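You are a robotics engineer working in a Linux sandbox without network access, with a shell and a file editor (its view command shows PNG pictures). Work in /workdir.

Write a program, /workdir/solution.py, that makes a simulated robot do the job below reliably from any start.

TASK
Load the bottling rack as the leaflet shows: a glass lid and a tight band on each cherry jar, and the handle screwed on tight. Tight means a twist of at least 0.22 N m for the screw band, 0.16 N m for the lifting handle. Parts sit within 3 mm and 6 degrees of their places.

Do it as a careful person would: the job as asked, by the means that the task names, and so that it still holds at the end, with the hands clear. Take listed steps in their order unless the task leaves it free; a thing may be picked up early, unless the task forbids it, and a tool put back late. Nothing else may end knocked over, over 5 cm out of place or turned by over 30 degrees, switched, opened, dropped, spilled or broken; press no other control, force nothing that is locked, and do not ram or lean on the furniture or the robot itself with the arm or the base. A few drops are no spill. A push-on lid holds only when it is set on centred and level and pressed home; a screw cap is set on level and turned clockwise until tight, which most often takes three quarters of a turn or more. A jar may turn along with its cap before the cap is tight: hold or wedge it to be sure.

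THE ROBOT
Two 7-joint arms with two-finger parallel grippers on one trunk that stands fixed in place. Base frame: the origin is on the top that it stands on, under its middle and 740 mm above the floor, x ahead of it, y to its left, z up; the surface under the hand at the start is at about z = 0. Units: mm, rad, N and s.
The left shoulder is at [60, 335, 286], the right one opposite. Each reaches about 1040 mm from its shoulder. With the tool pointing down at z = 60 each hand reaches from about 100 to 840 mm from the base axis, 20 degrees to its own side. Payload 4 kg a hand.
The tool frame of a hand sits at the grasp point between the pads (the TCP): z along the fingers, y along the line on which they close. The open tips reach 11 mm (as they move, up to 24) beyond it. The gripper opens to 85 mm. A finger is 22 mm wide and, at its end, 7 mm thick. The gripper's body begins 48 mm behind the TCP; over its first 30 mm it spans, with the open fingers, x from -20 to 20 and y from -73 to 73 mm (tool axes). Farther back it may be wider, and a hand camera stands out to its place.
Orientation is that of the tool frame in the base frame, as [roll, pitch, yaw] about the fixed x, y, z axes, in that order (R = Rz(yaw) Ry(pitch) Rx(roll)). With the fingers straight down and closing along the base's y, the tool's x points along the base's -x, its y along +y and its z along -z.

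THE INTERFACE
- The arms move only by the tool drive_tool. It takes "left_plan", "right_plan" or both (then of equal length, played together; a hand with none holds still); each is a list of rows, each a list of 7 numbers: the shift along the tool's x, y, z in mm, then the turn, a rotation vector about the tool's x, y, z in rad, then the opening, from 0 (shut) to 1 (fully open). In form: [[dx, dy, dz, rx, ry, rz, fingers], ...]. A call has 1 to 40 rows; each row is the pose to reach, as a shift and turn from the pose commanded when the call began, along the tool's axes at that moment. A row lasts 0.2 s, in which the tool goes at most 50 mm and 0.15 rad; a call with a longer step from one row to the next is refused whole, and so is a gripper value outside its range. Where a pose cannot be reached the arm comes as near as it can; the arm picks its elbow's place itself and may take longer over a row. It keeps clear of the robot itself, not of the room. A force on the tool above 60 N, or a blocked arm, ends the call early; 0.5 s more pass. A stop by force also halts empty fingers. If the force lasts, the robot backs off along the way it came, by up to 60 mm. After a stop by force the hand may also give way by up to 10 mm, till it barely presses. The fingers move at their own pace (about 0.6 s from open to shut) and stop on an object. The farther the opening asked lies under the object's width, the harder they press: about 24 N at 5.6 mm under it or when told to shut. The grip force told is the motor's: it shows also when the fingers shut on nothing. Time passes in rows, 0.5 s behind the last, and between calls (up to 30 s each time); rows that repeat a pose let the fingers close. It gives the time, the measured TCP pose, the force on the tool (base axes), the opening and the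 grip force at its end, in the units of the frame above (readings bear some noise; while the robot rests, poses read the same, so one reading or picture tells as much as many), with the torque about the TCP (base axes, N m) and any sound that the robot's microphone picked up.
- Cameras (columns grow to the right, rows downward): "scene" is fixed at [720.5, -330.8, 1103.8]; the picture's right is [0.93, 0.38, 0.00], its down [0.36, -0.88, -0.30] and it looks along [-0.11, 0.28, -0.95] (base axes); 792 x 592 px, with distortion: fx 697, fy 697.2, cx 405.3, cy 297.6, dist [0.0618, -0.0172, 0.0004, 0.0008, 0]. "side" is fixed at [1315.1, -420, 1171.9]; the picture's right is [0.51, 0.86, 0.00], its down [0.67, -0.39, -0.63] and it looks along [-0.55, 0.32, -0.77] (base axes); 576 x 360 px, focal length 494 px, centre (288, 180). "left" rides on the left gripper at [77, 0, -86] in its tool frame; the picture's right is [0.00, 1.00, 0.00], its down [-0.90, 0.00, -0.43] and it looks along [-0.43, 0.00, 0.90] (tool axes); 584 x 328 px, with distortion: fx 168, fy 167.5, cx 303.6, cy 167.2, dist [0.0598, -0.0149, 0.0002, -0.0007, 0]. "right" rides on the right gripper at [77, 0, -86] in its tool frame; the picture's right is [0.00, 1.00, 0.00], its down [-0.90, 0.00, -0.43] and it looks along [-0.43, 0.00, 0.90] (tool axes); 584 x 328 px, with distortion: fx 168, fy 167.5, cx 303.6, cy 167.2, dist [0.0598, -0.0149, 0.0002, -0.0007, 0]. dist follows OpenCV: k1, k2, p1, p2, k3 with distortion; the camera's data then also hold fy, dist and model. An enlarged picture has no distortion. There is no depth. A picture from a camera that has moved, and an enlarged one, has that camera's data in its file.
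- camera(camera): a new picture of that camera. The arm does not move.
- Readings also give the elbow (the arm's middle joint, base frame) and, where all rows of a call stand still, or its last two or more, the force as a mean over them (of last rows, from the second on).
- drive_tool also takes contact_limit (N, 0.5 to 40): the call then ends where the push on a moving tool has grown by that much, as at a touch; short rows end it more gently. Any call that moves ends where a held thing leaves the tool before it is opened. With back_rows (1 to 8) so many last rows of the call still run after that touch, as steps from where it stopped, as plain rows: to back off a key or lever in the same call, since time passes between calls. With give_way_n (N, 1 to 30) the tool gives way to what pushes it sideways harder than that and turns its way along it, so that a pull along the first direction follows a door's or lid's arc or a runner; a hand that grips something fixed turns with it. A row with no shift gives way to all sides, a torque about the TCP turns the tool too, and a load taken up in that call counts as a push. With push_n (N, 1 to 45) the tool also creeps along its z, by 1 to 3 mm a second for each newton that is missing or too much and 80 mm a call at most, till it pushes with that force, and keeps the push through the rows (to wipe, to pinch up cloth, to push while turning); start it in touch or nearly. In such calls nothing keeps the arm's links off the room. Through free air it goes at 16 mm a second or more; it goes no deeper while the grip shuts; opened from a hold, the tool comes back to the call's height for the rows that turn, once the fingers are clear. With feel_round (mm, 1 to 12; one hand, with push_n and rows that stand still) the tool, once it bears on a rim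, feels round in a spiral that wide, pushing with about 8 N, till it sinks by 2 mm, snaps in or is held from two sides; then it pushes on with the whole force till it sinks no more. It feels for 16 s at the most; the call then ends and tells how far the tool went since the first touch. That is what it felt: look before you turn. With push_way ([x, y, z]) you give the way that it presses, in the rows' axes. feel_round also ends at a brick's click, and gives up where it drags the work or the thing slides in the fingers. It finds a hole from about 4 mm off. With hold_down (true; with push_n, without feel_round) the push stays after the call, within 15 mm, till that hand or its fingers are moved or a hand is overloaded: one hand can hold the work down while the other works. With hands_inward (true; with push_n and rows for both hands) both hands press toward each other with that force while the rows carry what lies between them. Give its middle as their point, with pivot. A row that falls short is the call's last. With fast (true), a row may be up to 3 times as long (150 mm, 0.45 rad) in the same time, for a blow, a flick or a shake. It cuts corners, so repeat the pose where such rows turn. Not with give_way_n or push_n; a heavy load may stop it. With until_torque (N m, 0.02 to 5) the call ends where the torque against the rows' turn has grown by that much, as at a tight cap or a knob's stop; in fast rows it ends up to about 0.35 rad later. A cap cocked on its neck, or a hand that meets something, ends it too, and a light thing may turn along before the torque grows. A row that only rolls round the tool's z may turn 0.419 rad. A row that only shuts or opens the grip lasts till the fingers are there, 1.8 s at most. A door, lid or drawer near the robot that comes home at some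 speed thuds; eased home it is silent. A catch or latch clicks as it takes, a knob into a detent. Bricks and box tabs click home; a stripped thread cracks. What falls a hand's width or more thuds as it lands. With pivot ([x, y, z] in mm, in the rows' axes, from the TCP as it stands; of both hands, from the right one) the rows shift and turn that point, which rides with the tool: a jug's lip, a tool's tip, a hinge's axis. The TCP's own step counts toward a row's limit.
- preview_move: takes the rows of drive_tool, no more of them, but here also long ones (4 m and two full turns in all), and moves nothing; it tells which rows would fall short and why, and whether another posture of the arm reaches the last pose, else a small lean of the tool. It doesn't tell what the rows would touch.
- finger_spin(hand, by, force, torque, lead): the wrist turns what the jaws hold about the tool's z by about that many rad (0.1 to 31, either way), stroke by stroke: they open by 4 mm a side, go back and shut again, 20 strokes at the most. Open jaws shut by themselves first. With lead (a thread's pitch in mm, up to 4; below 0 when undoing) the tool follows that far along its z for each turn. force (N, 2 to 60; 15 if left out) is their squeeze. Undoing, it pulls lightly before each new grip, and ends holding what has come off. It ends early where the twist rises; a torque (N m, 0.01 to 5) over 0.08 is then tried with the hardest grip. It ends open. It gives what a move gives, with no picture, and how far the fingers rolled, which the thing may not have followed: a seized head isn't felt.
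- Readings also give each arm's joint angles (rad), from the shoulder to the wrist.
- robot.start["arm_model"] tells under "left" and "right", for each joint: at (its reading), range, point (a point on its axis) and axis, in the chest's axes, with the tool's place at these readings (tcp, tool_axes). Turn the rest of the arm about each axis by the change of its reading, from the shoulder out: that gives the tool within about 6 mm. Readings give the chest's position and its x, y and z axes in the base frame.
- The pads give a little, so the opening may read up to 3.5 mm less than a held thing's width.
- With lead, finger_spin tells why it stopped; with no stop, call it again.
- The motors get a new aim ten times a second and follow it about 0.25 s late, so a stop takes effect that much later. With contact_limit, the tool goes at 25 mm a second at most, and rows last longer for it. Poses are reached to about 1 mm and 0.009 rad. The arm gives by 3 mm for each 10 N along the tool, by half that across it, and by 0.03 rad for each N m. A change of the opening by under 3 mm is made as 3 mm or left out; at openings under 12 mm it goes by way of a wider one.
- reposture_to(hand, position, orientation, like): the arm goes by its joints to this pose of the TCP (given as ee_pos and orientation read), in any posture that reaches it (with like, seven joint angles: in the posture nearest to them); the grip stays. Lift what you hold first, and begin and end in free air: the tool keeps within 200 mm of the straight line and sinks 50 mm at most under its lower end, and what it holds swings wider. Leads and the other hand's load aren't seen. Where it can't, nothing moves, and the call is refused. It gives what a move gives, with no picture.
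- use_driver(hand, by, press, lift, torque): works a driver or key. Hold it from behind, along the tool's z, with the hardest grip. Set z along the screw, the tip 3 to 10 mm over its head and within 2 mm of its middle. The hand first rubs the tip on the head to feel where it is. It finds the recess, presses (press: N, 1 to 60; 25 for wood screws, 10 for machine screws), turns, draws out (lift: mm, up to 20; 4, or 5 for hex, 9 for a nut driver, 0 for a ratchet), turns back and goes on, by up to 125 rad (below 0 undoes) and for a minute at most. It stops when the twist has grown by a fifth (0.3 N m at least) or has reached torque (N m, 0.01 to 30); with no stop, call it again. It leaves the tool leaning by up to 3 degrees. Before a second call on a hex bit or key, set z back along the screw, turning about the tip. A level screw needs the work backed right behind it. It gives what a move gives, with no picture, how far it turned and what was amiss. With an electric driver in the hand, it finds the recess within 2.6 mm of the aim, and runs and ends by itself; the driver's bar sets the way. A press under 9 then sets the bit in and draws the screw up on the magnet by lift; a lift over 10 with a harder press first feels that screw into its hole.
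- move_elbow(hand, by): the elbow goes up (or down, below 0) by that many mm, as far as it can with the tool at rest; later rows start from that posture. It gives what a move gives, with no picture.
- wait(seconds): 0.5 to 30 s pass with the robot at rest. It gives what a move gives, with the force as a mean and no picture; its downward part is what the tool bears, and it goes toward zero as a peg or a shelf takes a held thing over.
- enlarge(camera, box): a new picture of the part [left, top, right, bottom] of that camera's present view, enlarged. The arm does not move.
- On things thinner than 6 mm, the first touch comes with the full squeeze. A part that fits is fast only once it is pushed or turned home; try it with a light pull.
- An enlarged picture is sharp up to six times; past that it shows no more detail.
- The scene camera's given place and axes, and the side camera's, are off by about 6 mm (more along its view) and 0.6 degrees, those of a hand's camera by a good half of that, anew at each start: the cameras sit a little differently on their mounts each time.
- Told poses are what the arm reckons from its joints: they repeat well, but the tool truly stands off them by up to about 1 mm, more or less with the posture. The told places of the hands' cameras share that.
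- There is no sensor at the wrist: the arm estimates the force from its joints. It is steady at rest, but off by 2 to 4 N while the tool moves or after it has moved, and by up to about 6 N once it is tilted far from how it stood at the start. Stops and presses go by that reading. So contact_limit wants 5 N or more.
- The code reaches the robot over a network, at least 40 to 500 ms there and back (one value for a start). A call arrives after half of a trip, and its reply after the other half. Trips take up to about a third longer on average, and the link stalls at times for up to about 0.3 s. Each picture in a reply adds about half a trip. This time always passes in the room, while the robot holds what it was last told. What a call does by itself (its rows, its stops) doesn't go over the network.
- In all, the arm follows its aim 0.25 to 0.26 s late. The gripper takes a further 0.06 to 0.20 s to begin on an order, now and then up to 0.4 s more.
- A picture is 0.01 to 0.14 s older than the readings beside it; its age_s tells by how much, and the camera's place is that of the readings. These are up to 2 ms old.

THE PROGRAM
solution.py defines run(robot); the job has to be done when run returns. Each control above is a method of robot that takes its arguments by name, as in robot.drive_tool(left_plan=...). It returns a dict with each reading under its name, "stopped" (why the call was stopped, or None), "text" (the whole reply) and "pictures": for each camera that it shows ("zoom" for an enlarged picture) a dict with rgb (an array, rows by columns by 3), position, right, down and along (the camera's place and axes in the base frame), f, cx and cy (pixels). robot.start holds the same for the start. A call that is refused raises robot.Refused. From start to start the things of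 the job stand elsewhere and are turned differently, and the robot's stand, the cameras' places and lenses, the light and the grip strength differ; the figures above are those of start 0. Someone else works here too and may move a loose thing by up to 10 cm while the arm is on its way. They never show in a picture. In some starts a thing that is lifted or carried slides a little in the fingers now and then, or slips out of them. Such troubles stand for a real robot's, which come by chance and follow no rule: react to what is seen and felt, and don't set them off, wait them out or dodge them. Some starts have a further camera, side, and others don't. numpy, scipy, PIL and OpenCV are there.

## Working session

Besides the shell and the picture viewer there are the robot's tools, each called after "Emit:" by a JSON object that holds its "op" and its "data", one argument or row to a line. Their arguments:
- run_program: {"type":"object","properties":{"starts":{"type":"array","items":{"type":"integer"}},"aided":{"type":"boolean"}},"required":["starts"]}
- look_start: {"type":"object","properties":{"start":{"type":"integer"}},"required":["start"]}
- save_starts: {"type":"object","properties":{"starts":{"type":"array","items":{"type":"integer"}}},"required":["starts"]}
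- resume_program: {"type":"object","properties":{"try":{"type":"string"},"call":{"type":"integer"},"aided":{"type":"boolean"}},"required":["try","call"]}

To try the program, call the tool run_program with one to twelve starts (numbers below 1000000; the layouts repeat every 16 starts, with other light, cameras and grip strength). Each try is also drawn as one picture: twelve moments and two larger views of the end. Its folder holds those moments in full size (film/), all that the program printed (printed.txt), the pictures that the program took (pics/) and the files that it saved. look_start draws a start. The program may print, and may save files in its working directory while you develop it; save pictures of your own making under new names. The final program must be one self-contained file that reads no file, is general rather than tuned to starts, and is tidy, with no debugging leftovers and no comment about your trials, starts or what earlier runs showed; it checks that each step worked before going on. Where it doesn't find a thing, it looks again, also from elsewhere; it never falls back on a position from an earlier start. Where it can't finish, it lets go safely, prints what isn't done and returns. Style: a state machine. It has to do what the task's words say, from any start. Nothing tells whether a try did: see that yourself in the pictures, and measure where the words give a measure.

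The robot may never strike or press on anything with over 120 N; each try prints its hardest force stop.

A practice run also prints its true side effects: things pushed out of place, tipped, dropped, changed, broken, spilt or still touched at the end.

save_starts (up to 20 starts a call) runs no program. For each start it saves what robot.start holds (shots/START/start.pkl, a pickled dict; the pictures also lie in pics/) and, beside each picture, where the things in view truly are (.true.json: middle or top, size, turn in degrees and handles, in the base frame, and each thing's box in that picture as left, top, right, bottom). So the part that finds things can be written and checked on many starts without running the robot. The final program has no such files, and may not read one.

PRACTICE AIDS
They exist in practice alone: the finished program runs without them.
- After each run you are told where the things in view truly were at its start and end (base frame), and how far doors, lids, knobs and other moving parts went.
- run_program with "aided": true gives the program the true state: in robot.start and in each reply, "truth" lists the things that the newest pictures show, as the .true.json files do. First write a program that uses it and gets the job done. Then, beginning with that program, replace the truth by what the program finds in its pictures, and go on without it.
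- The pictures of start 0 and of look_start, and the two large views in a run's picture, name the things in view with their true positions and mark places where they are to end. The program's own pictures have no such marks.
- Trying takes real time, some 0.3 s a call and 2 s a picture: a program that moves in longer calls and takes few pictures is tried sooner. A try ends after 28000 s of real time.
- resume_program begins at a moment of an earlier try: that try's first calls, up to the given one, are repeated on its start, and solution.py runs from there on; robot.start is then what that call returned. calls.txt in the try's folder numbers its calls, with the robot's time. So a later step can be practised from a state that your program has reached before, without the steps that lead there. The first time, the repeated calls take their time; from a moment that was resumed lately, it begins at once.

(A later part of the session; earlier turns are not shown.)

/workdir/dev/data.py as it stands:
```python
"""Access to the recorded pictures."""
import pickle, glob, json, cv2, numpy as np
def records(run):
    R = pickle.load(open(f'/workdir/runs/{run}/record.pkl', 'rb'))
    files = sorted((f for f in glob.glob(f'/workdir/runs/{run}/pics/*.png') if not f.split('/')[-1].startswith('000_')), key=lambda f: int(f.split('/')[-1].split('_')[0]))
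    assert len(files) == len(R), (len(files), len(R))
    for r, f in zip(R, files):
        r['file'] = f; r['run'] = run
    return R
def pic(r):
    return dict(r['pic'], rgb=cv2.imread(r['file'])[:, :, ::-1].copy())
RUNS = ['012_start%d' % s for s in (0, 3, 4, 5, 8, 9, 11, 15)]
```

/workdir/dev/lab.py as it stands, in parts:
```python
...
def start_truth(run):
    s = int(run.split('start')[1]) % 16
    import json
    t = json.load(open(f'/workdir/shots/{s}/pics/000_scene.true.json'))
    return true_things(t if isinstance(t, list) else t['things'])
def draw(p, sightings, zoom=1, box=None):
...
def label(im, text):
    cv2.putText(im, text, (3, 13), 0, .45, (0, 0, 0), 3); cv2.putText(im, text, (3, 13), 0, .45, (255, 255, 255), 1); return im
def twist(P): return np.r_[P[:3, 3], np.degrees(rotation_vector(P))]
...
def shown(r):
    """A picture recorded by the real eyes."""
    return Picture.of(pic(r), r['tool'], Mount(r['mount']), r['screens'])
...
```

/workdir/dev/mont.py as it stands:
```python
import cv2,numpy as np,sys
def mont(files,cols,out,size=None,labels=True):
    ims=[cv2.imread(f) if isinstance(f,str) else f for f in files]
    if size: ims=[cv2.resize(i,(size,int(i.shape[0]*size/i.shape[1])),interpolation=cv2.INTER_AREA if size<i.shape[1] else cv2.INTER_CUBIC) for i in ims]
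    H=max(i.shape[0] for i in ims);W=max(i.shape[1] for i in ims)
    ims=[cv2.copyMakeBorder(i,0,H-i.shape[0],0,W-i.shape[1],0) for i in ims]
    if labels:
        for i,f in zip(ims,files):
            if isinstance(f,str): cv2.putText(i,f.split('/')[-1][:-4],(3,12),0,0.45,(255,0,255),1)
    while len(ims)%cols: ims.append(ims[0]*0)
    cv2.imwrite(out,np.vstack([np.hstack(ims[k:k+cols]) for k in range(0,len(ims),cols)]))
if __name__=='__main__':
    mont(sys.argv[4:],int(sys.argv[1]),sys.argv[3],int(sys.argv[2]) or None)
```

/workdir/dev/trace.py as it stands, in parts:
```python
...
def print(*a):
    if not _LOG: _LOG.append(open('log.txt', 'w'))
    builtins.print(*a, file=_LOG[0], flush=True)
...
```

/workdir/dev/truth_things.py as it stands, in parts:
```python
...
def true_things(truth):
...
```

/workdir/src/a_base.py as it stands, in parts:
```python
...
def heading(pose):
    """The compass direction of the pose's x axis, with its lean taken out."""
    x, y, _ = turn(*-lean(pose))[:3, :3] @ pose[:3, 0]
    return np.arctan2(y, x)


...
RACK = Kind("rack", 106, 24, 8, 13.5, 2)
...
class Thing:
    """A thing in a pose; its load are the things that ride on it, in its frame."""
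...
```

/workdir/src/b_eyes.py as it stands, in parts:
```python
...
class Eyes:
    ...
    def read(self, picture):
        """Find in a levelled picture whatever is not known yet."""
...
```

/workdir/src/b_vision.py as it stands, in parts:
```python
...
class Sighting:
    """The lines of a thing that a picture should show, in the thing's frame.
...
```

```bash
cd /workdir && grep -n "" runs/015_start12/log.txt | sed -n '76,400p' | grep -n "slid\|left the\|: the\|FAILED\|False\|survey st\|Not done" | cut -d: -f2- | cut -c1-170 | head -40; echo; grep -n "" runs/015_start6/log.txt | grep "slid\|left the\|: the\|FAILED\|False\|survey st\|Not done\|calib\|\* t" | cut -c1-190; for s in 26 42 58; do grep -A3 -B1 "left the tool" runs/009_start$s/log.txt | cut -c1-230 | head -8; done
```

```text
83:    ~ held 0.68 slid [ 0.1  0.2 -0. ] 0 err [-0.4 -0.1 -0.5] tilt 0/0 yaw 0.0
87:    ~ placed False 0.19
89:let_go: the lid doesn't sit in its place
91:    ~ survey stacks [1, 2, 1, 2, 0] loose b b b b14 l5 l h rack [430.1 -43.8  10. ] -0 board [429.9 -23.8]
108:    ~ held 0.37 slid [ 4.2  0.4 -0.6] 27 err [-0.5 -0.4 -2.7] tilt 27/29 yaw 0.0
118:    ~ held 0.61 slid [-0.7  0.   0.3] 0 err [ 0.4  0.4 -0.3] tilt 0/0 yaw 0.0
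129:    ~ held 0.68 slid [0.2 0.  0. ] 0 err [ 0.5 -0.4 -0.6] tilt 0/0 yaw 0.0
133:    ~ placed False 0.11
135:let_go: the lid doesn't sit in its place
137:    ~ survey stacks [2, 2, 1, 2, 0] loose b b b b15 l h rack [430.1 -43.9   9.9] -0 board [429.9 -23.8]
144:grasp: the lid is not in the fingers
146:    ~ survey stacks [2, 2, 1, 2, 0] loose b b b b15 l h rack [430.1 -43.9  10. ] -0 board [429.9 -23.8]
154:    ~ held 0.42 slid [0.3 0.1 0.7] 2 err [ 0.9  0.6 -0.7] tilt 2/180 yaw 0.0
158:    ~ placed False 0.11
160:let_go: the lid doesn't sit in its place
162:    ~ survey stacks [2, 2, 1, 2, 0] loose b b b b15 l12 h rack [430.1 -43.9   9.9] -0 board [429.9 -23.8]
170:    ~ held 0.39 slid [ 0.5  0.1 -0.5] 1 err [ 0.2 -0.3 -4. ] tilt 1/169 yaw 0.0
180:    ~ held 0.41 slid [-0.6  0.   0.5] 1 err [ 0.8  0.6 -0.7] tilt 1/180 yaw 0.0
183:    ~ placed False 0.14
185:let_go: the lid doesn't sit in its place
187:    ~ survey stacks [2, 2, 1, 2, 0] loose b b b b15 l13 h rack [430.1 -43.8  10. ] -0 board [429.9 -23.8]
195:    ~ held 0.40 slid [0.2 0.1 0.2] 0 err [ 0.  -0.2 -4.2] tilt 0/169 yaw 0.0
205:    ~ held 0.39 slid [-0.6  0.   0.7] 2 err [0.6 0.1 0.2] tilt 2/180 yaw 0.0
209:    ~ placed False 0.17
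211:let_go: the lid doesn't sit in its place
213:    ~ survey stacks [2, 2, 1, 2, 0] loose b b b b15 l9 h rack [430.1 -43.9   9.9] -0 board [429.9 -23.8]
221:    ~ survey stacks [2, 2, 1, 2, 0] loose b b b b15 l10 h rack [430.1 -43.9   9.9] -0 board [429.9 -23.8]
226:    ~ survey stacks [2, 2, 1, 2, 0] loose b b b b15 l10 h rack [430.1 -43.9   9.9] -0 board [429.9 -23.8]
234:    ~ survey stacks [2, 2, 1, 2, 0] loose b b b b15 l10 h rack [430.1 -43.9   9.9] -0 board [429.9 -23.8]
239:    ~ survey stacks [2, 2, 1, 2, 0] loose b b b b15 l10 h rack [430.1 -43.9   9.9] -0 board [429.9 -23.8]
244:    ~ survey stacks [2, 2, 1, 2, 0] loose b b b b15 l10 h rack [430.1 -43.9   9.9] -0 board [429.9 -23.8]
249:    ~ survey stacks [2, 2, 1, 2, 0] loose b b b b15 l10 h rack [430.1 -43.9   9.9] -0 board [429.9 -23.8]
254:    ~ survey stacks [2, 2, 1, 2, 0] loose b b b b15 l10 h rack [430.1 -43.9   9.9] -0 board [429.9 -23.8]
262:    ~ survey stacks [2, 2, 1, 2, 0] loose b b b b15 l11 h rack [430.1 -43.9   9.9] -0 board [429.9 -23.8]
267:    ~ survey stacks [2, 2, 1, 2, 0] loose b b b b15 l9 h rack [430.1 -43.9   9.9] -0 board [429.9 -23.8]
275:    ~ survey stacks [2, 2, 1, 2, 0] loose b b b b15 l10 h rack [430.1 -43.9   9.9] -0 board [429.9 -23.8]
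280:    ~ survey stacks [2, 2, 1, 2, 0] loose b b b b15 l10 h rack [430.1 -43.9   9.8] -0 board [429.9 -23.8]
285:    ~ survey stacks [2, 2, 1, 2, 0] loose b b b b15 l10 h rack [430.1 -43.9   9.9] -0 board [429.9 -23.8]
293:    ~ survey stacks [2, 2, 1, 2, 0] loose b b b b15 l10 h rack [430.1 -43.9   9.9] -0 board [429.9 -23.8]
298:    ~ survey stacks [2, 2, 1, 2, 0] loose b b b b15 l10 h rack [430.1 -43.9   9.9] -0 board [429.9 -23.8]

1:    ~ survey stacks [0, 0, 0, 0, 0] loose j j j j b b b b14 l l l l h rack [444.1 -32.5  10. ] 1 board [444.7 -12.1]
4:    ~ calib err [-0.6  0.1  0. ] tilt 0/0 yaw 2.2 stacks [0, 0, 0, 0, 0] loose j j j j b b b b14 l l l l h rack [429.4 -43.9  10. ] 2 board [429.9 -23.6]
12:    ~ held 0.32 slid [ 5.9 -0.2 -2.1] 5 err [-3.2  0.7  1. ] tilt 5/0 yaw 2.8
14:    ~ held 0.43 slid [-4.6  0.6  1.3] 4 err [-1.9  0.6  0.7] tilt 4/6 yaw 2.4
16:    ~ held 0.61 slid [-1.9  0.7  1. ] 1 err [ 0.1  1.4 -0.5] tilt 1/2 yaw 1.9
27:    ~ held 0.37 slid [-1.   0.5  5.1] 2 err [ 1.4 -1.8 -6.2] tilt 2/0 yaw 1.4
29:    ~ held 0.40 slid [-0.5  0.3 -0.9] 1 err [ 0.7 -2.2 -4.5] tilt 1/2 yaw 1.9
37:    ~ calib err [-0.   0.2  0. ] tilt 0/0 yaw 0.1 stacks [1, 0, 0, 1, 0] loose j j b b b b14 l l l l h rack [430.  -43.8  10. ] 0 board [429.9 -23.6]
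45:    ~ held 0.68 slid [-0.5 -0.2  0.2] 0 err [ 0.  -0.1  0.2] tilt 0/0 yaw 0.1
56:    ~ held 0.66 slid [ 0.  -0.  -0.2] 0 err [-0.3 -0.4 -0.1] tilt 0/0 yaw 0.1
62:    * t 190 bottling rack leaflet now at [854.0, 265.0, 133.0] tilt 0 tools [array([600., -31.,  92.]), array([ 329., -512.,  359.])]
68:    ~ held 0.66 slid [ 0.2 -0.1  0.5] 0 err [-0.1  0.5 -0.3] tilt 0/0 yaw 0.0
79:    ~ held 0.61 slid [-0.6 -0.1 -0.1] 0 err [-0.2  0.1  0. ] tilt 0/0 yaw 0.0
90:    ~ held 0.68 slid [ 0.4 -0.2  0.5] 0 err [ 0.4  0.8 -0.7] tilt 0/0 yaw 0.0
98:    * t 250 glass seal lid now at [599.0, -19.0, 17.0] tilt 0 tools [array([668., -24.,  54.]), array([ 329., -512.,  360.])]
99:    * t 250 glass seal lid now at [579.0, -18.0, 17.0] tilt 0 tools [array([668., -24.,  54.]), array([ 329., -512.,  360.])]
100:    ~ look FAILED ['0.03', '0.04']
102:grasp: the lid is not where it was
104:    ~ survey stacks [1, 2, 2, 2, 0] loose b b b b14 l h rack [429.3 -44.   10. ] 2 board [429.9 -23.6]
112:    ~ held 0.66 slid [-0.1 -0.1  0.6] 0 err [1.1 0.2 0.4] tilt 0/0 yaw 0.0
125:    ~ held 0.47 slid [-0.9  1.1 -2.7] 1 err [-2.5 -0.1 -2.8] tilt 2/0 yaw 0.0
129:    | finger_spin stopped: the twist at the wrist rose to the torque asked for
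138:    | drive_tool stopped: stopped in row 11 (right hand): the held thing left the tool; the commanded pose is now the measured one
140:carry: the right arm was stopped: stopped in row 11 (right hand): the held thing left the tool; the commanded pose is now the measured one
142:    ~ survey stacks [2, 3, 2, 2, 0] loose b b b13 h rack [429.3 -44.1  10. ] 2 board [429.9 -23.6]
150:    ~ held 0.56 slid [-0.5  1.  -3.8] 0 err [-1.   0.5 -0.6] tilt 1/0 yaw 0.0
154:    | finger_spin stopped: the twist at the wrist rose to the torque asked for
164:    ~ held 0.77 slid [-1.3  0.9  1.3] 0 err [-0.2 -1.7 -1.4] tilt 1/0 yaw 0.0
174:    ~ held 0.59 slid [0.5 1.1 0.1] 1 err [0.3 0.1 0.1] tilt 1/0 yaw 0.0
178:    | finger_spin stopped: the twist at the wrist rose to the torque asked for
188:    ~ held 0.80 slid [ 0.1  1.  -0. ] 0 err [-0.2 -0.7 -1. ] tilt 0/0 yaw 0.0
198:    ~ held 0.64 slid [-0.3  1.   0.2] 1 err [-1.6  1.1 -0.7] tilt 1/0 yaw 0.0
202:    | finger_spin stopped: the twist at the wrist rose to the torque asked for
214:    ~ held 0.46 slid [-0.3  0.2 -0.3] 0 err [-0.3  0.9  0.2] tilt 1/0 yaw 0.4
217:    | drive_tool stopped: stopped in row 12 (left hand): the torque grew by the amount asked; the commanded pose is now the measured one
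222:    ~ survey stacks [3, 3, 3, 3, 1] loose  rack [429.  -44.1  10. ] 2 board [429.9 -23.6]
    jar [418.0, 2.0, 69.0] yaw -25.0 tilt 0 rack [430.0, -44.0] 0.0 | tool -180.0 z 169.8 Tz 0.14 F [-1.9, -1.0, -1.2] j7 1.895 t 56.3
None t 63.1 right [148.5  94.6 150.1] [3.14, -0.003, 2.777] F [0.5, -1.3, -2.1] T [0.33, -0.02, 0.01] w 24.4 g 3.0 stop stopped in row 5 (right hand): the held thing left the tool; the commanded pose is now the measured one
    | stopped in row 5 (right hand): the held thing left the tool; the commanded pose is now the measured one
put t 70.6 right [385.9 -88.7  66.3] [3.138, -0.002, 3.142] F [-1.7, 0.1, 1.4] T [0.01, -0.19, 0.21] w 0.0 g 31.6 stop None
    jar [474.0, -87.0, 53.0] yaw 0.0 tilt 0 rack [430.0, -44.0] 0.0 | tool 180.0 z 170.5 Tz 0.15 F [-1.2, 1.1, -1.3] j7 2.028 t 74.7
put t 86.2 right [386.4 -88.3 100.7] [-3.136, -0.002, -3.136] F [0.1, -2.0, 0.5] T [0.21, -0.24, 0.26] w 0.0 g 29.7 stop None
None t 12.8 right [240.1 -84.5 115. ] [-3.142, 0.007, -3.139] F [0.9, 0.7, -1.3] T [-0.13, 0.34, -0.08] w 23.9 g 19.5 stop stopped in row 3 (right hand): the held thing left the tool; the commanded pose is now the measured one
    | stopped in row 3 (right hand): the held thing left the tool; the commanded pose is now the measured one
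put t 20.2 right [473.4 -87.2  66. ] [3.14, 0.002, -3.138] F [1.0, -0.7, 1.4] T [0.25, 0.19, 0.1] w 0.0 g 23.3 stop None
    jar [261.0, -106.0, 46.0] yaw -2.0 tilt 0 rack [430.0, -44.0] 0.0 | tool -179.9 z 169.5 Tz -0.05 F [0.4, -0.8, -0.6] j7 2.189 t 24.7
put t 39.0 right [473.4  -0.5  74.7] [-3.138, -0.004, -3.14] F [1.3, 0.3, -2.8] T [-0.15, 0.37, -0.04] w 50.2 g 30.9 stop stopped in row 8 (right hand): the force on the tool changed by as much as was asked; the commanded pose now
    jar [387.0, -87.0, 53.0] yaw -180.0 tilt 0 rack [430.0, -44.0] 0.0 | tool 179.9 z 170.2 Tz -0.09 F [-3.0, -1.3, -1.5] j7 1.979 t 86.4
None t 94.1 right [ 465.9 -167.1   84.8] [3.141, 0.005, -3.14] F [-1.5, -1.5, -0.2] T [0.16, -0.28, -0.07] w 0.0 g 29.9 stop stopped in row 3 (right hand): the held thing left the tool; the commanded pose is now the measured one
    | stopped in row 3 (right hand): the held thing left the tool; the commanded pose is now the measured one
put t 101.4 right [386.4 -88.4 100.8] [-3.14, 0.004, -3.14] F [-1.9, -1.2, 0.8] T [-0.03, -0.22, -0.01] w 0.0 g 29.8 stop None
    lid [467.0, -167.0, 17.0] yaw 152.0 tilt 0 rack [430.0, -44.0] 0.0 | tool -179.9 z 146.4 Tz -0.08 F [-2.7, -1.6, -1.5] j7 1.941 t 107.6
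put t 123.4 right [386.7 -87.2 112.6] [3.14, -0.006, -2.789] F [-0.7, 0.0, 1.2] T [-0.05, -0.2, -0.02] w 51.6 g 37.9 stop stopped in row 7 (right hand): the force on the tool changed by as much as was asked; the commanded pose now
```

```bash
cd /workdir && grep -n "" runs/015_start31/log.txt | cut -c1-180 | head -48; grep -n "" runs/015_start31/log.txt | cut -c1-180 | tail -5; echo; sed -n 1,16p runs/015_start6/log.txt | cut -c1-180
```

```text
1:    ~ survey stacks [0, 0, 0, 0, 0] loose j j j j b14 b19 b b20 l l l l h rack [408.8 146.1  -0.1] 11 board [423.6 -15.6]
2:[0 +23 cpu 23.6] survey 
3:[23 +0 cpu 0.2] choose left rack at [409. 146.  -0.] tilt 4 -> None [321.  37.  10.] pitch 0 cost 10.3
4:    * t 55 bottling rack leaflet now at [830.0, 261.0, 133.0] tilt 0 tools [array([423., 177., 192.]), array([ 329., -512.,  360.])]
5:    ~ calib err [-0.  -0.5  0.1] tilt 5/5 yaw 0.2 stacks [0, 0, 0, 0, 0] loose j j j j b13 b18 b b19 l l l l h rack [419.2 136.5   6.1] 10 board [429.1 -24.6]
6:[23 +43 cpu 3.4] approach z 189.8 w 85.1 F [0. 2. 0.] Tz 0.02 q [ 0.5  0.4 -0.   1.8  0.   1.  -2. ]
7:[66 +0 cpu 0.1] choose left rack at [419. 136.   6.] tilt 5 -> None [227.  29.  10.] pitch 0 cost 13.4
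8:    ~ look rack 1.12 moved 3.9 tilt 4 err [-1.   1.7  3. ] tilt 4/5 yaw -0.1
9:[66 +6 cpu 0.3] approach z 99.0 w 20.3 F [-1.  0.  1.] Tz 0.12 q [ 0.4  0.5  0.   2.  -0.1  0.6 -2.1]
10:    ~ look FAILED ['0.75', '0.93']
11:[72 +2 cpu 0.2] grasp z 65.3 w 20.3 F [-1.  1.  2.] Tz 0.07 q [ 0.5  0.6  0.   2.  -0.1  0.5 -2.1]
12:grasp: the rack is not where it was
13:[74 +2 cpu 0.0] recover z 121.3 w 20.3 F [1. 1. 0.] Tz -0.03 q [ 0.5  0.4  0.   2.  -0.1  0.7 -2.1]
14:    ~ survey stacks [0, 0, 0, 0, 0] loose j j j j b18 b b13 b19 l l l l h rack [418.1 138.5   1.3] 10 board [429.1 -24.6]
15:[76 +5 cpu 18.2] survey z 359.5 w 84.8 F [ 1.  0. -0.] Tz 0.04 q [-0.4  0.   0.2  1.7 -0.   1.4  0. ]
16:[81 +0 cpu 0.1] choose right rack at [418. 138.   1.] tilt 4 -> None [227.  29.  10.] pitch 0 cost 14.3
17:    ~ calib err [ 0.7 -0.6 -0.2] tilt 5/5 yaw 1.3 stacks [0, 0, 0, 0, 0] loose j j j j b18 b b13 b19 l l l l h rack [419.9 136.4   5.9] 11 board [429.1 -24.6]
18:[81 +36 cpu 0.7] approach z 189.5 w 85.1 F [-1.  0. -0.] Tz -0.01 q [ 0.5  1.  -1.1  1.   0.9  1.5  1.5]
19:[117 +0 cpu 0.1] choose right rack at [420. 136.   6.] tilt 5 -> None [327.  29.  10.] pitch 0 cost 10.3
20:    ~ look rack 1.01 moved 3.7 tilt 3 err [0.6 0.8 3.1] tilt 3/5 yaw 1.9
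21:[117 +5 cpu 0.3] approach z 99.1 w 20.0 F [-1.  1.  1.] Tz 0.15 q [ 0.6  1.1 -0.9  1.1  0.8  1.4  0.4]
22:[121 +0 cpu 0.1] choose right rack at [420. 138.   9.] tilt 3 -> None [327.  29.  10.] pitch 0 cost 9.9
23:    ~ look rack 1.78 moved 2.9 tilt 5 err [ 1.1 -0.3  0.7] tilt 5/5 yaw 1.3
24:[121 +3 cpu 0.3] approach z 102.7 w 20.0 F [-1.  0.  1.] Tz 0.05 q [ 0.6  1.  -0.9  1.1  0.8  1.3  0.4]
25:[124 +0 cpu 0.1] choose right rack at [420. 137.   7.] tilt 5 -> None [327.  29.  10.] pitch 0 cost 9.9
26:    ~ look rack 1.02 moved 3.2 tilt 3 err [0.3 1.3 3.2] tilt 3/5 yaw 1.2
27:[124 +2 cpu 0.3] approach z 99.2 w 20.0 F [-0.  2.  0.] Tz -0.04 q [ 0.6  1.1 -0.8  1.1  0.8  1.4  0.4]
28:[126 +0 cpu 0.1] choose right rack at [419. 139.   9.] tilt 3 -> None [327.  29.  10.] pitch 0 cost 9.9
29:    ~ look FAILED ['0.83', '0.99']
30:[126 +3 cpu 0.3] approach z 103.3 w 20.0 F [-2.  1.  0.] Tz 0.14 q [ 0.6  1.  -0.9  1.1  0.8  1.3  0.4]
31:approach: the rack is not where it was
32:[129 +0 cpu 0.0] recover z 103.3 w 20.0 F [-2.  1.  0.] Tz 0.14 q [ 0.6  1.  -0.9  1.1  0.8  1.3  0.4]
33:    ~ survey stacks [0, 0, 0, 0, 0] loose j j j j b18 b b13 b19 l l l l h rack [419.7 135.3   9.4] 10 board [429.1 -24.6]
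34:[129 +9 cpu 18.8] survey z 359.5 w 84.8 F [-1.  1. -0.] Tz -0.04 q [-0.7  0.  -0.1  1.7  0.   1.4  0. ]
35:[138 +0 cpu 0.1] choose right rack at [420. 135.   9.] tilt 5 -> None [227.  29.  10.] pitch 0 cost 14.3
36:    ~ look rack 1.24 moved 2.1 tilt 4 err [-0.1 -0.4  2.3] tilt 4/5 yaw 1.2
37:[138 +26 cpu 0.3] approach z 101.7 w 20.3 F [-2.  0.  0.] Tz -0.04 q [ 0.9  0.9 -0.1  1.1  0.2  1.2 -2.4]
38:    ~ look FAILED ['0.48', '0.53']
39:[165 +2 cpu 0.2] grasp z 66.2 w 20.3 F [-2.  1. -0.] Tz 0.12 q [ 0.8  1.  -0.2  1.2  0.2  1.1 -2.4]
40:grasp: the rack is not where it was
41:[166 +2 cpu 0.0] recover z 121.5 w 20.3 F [-0.  0. -0.] Tz 0.09 q [ 0.9  0.9 -0.2  1.1  0.2  1.2 -2.4]
42:    ~ survey stacks [0, 0, 0, 0, 0] loose j j j j b18 b b13 b19 l l l l h rack [419.7 135.3   9.4] 10 board [429.1 -24.6]
43:[168 +7 cpu 18.1] survey z 356.9 w 85.1 F [-1.  2. -0.] Tz -0.11 q [-0.6  0.   0.   1.7 -0.   1.4  0. ]
44:[175 +0 cpu 0.1] choose right rack at [420. 135.   9.] tilt 5 -> None [227.  29.  10.] pitch 0 cost 14.3
45:    ~ look rack 1.31 moved 2.4 tilt 4 err [ 0.3 -0.3  1.7] tilt 4/5 yaw 1.2
46:[175 +26 cpu 0.3] approach z 101.2 w 19.6 F [-1.  1. -1.] Tz 0.06 q [ 0.9  0.9 -0.2  1.1  0.2  1.2 -2.5]
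47:    ~ look FAILED ['0.45', '0.52']
48:[200 +2 cpu 0.2] grasp z 64.2 w 19.6 F [-1.  1.  1.] Tz 0.27 q [ 0.8  0.9 -0.2  1.2  0.2  1.1 -2.4]
344:    ~ look FAILED ['0.45', '0.51']
345:[1199 +2 cpu 0.2] grasp z 65.1 w 20.0 F [ 2.  2. -1.] Tz -0.06 q [ 0.8  1.  -0.2  1.2  0.2  1.1 -2.4]
346:grasp: the rack is not where it was
347:Not done: 4 x jar not fitted; 4 x lid not fitted; 4 x band not fitted; 1 x handle not fitted
348:[1200 +8 cpu 0.0] finish z 359.9 w 85.1 F [ 1.  2. -0.] Tz 0.05 q [-0.6  0.  -0.   1.7  0.   1.4 -0. ]

    ~ survey stacks [0, 0, 0, 0, 0] loose j j j j b b b b14 l l l l h rack [444.1 -32.5  10. ] 1 board [444.7 -12.1]
[0 +21 cpu 23.5] survey 
[21 +0 cpu 0.1] choose right jar at [343. 120.  10.] tilt 1 -> 3 [488. -75.  17.] pitch 0 cost 1.8
    ~ calib err [-0.6  0.1  0. ] tilt 0/0 yaw 2.2 stacks [0, 0, 0, 0, 0] loose j j j j b b b b14 l l l l h rack [429.4 -43.9  10. ] 2 board [429.9 -23.6]
[21 +40 cpu 3.6] approach z 189.7 w 85.1 F [-2.  2.  2.] Tz 0.08 q [-0.   0.9 -1.2  1.5  0.8  1.3  1.3]
[61 +0 cpu 0.1] choose right jar at [325. 105.  10.] tilt 1 -> 3 [474. -85.  17.] pitch 0 cost 0.3
    ~ look jar 1.22 moved 7.0 tilt 0 err [-0.4  1.2 -0.3] tilt 0/0 yaw 2.1
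[61 +7 cpu 0.9] approach z 146.8 w 61.9 F [-0. -0.  1.] Tz 0.27 q [ 0.4  0.9 -1.2  1.5  0.9  1.3  1.1]
    ~ look jar 0.98 moved 0.4 tilt 0 err [-0.3  0.8 -0.1] tilt 0/0 yaw 2.2
[68 +8 cpu 0.6] grasp z 67.6 w 50.7 F [-1.  1.  2.] Tz 0.10 q [ 0.5  1.  -1.1  1.6  1.   1.1  1.1]
[76 +4 cpu 0.0] carry z 101.1 w 50.7 F [-1.  1. -1.] Tz 0.02 q [-0.1  1.  -1.2  1.6  1.   1.2  1.8]
    ~ held 0.32 slid [ 5.9 -0.2 -2.1] 5 err [-3.2  0.7  1. ] tilt 5/0 yaw 2.8
    ~ seat ['1.04'] jar [0. 0.] err [-2.6 -0.1 -0. ] tilt 0/0 yaw 2.3
    ~ held 0.43 slid [-4.6  0.6  1.3] 4 err [-1.9  0.6  0.7] tilt 4/6 yaw 2.4
    ~ seat ['1.05'] jar [ 0. -0.] err [-2.4 -0.3  0. ] tilt 0/0 yaw 2.1
    ~ held 0.61 slid [-1.9  0.7  1. ] 1 err [ 0.1  1.4 -0.5] tilt 1/2 yaw 1.9
```

```bash
cd /workdir && cat > /tmp/q.py <<'E'
exec(open('/workdir/dev/lab.py').read())
ims=[]
R=records('015_start6'); start_truth('015_start6')
for r in [r for r in R if r['tag']=='calib'][:3]:
    p=shown(r); T=true_things(r['truth']); rack=[t for t in T if t.kind is RACK][0]
    print(r['cam'], r['tool'][:3,3], np.degrees(heading(r['tool'])))
    ims.append(label(draw(p,[Sighting(p,rack)]),'6 calib'))
print([ (r['cam'],twist(inv(R[9]['mount'])@r['mount'])) for r in R[11:14]])
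R=records('015_start31'); start_truth('015_start31')
for r in [r for r in R if r['tag']=='look'][:3]:
    p=shown(r); T=true_things(r['truth']); rack=Thing(RACK,r['guess'])
    ims.append(label(draw(p,[Sighting(p,rack)]),'31 look'))
cv2.imwrite('/tmp/m.png', np.vstack([np.hstack(ims[:3]),np.hstack(ims[3:])]))
E
OMP_NUM_THREADS=1 python3 /tmp/q.py
```

```text
right [438.2  -7.5 191.9] -70.98947081670902
right [424.  -48.6 190.4] 37.98719306955221
right [465.2 -46.5 189.7] 146.50539310650439
[('right', array([ 0., -0.,  0.,  0.,  0.,  0.])), ('right', array([-2.83,  1.65, -3.54,  0.27,  1.18, -2.16])), ('right', array([-2.83,  1.65, -3.54,  0.27,  1.18, -2.16]))]
```

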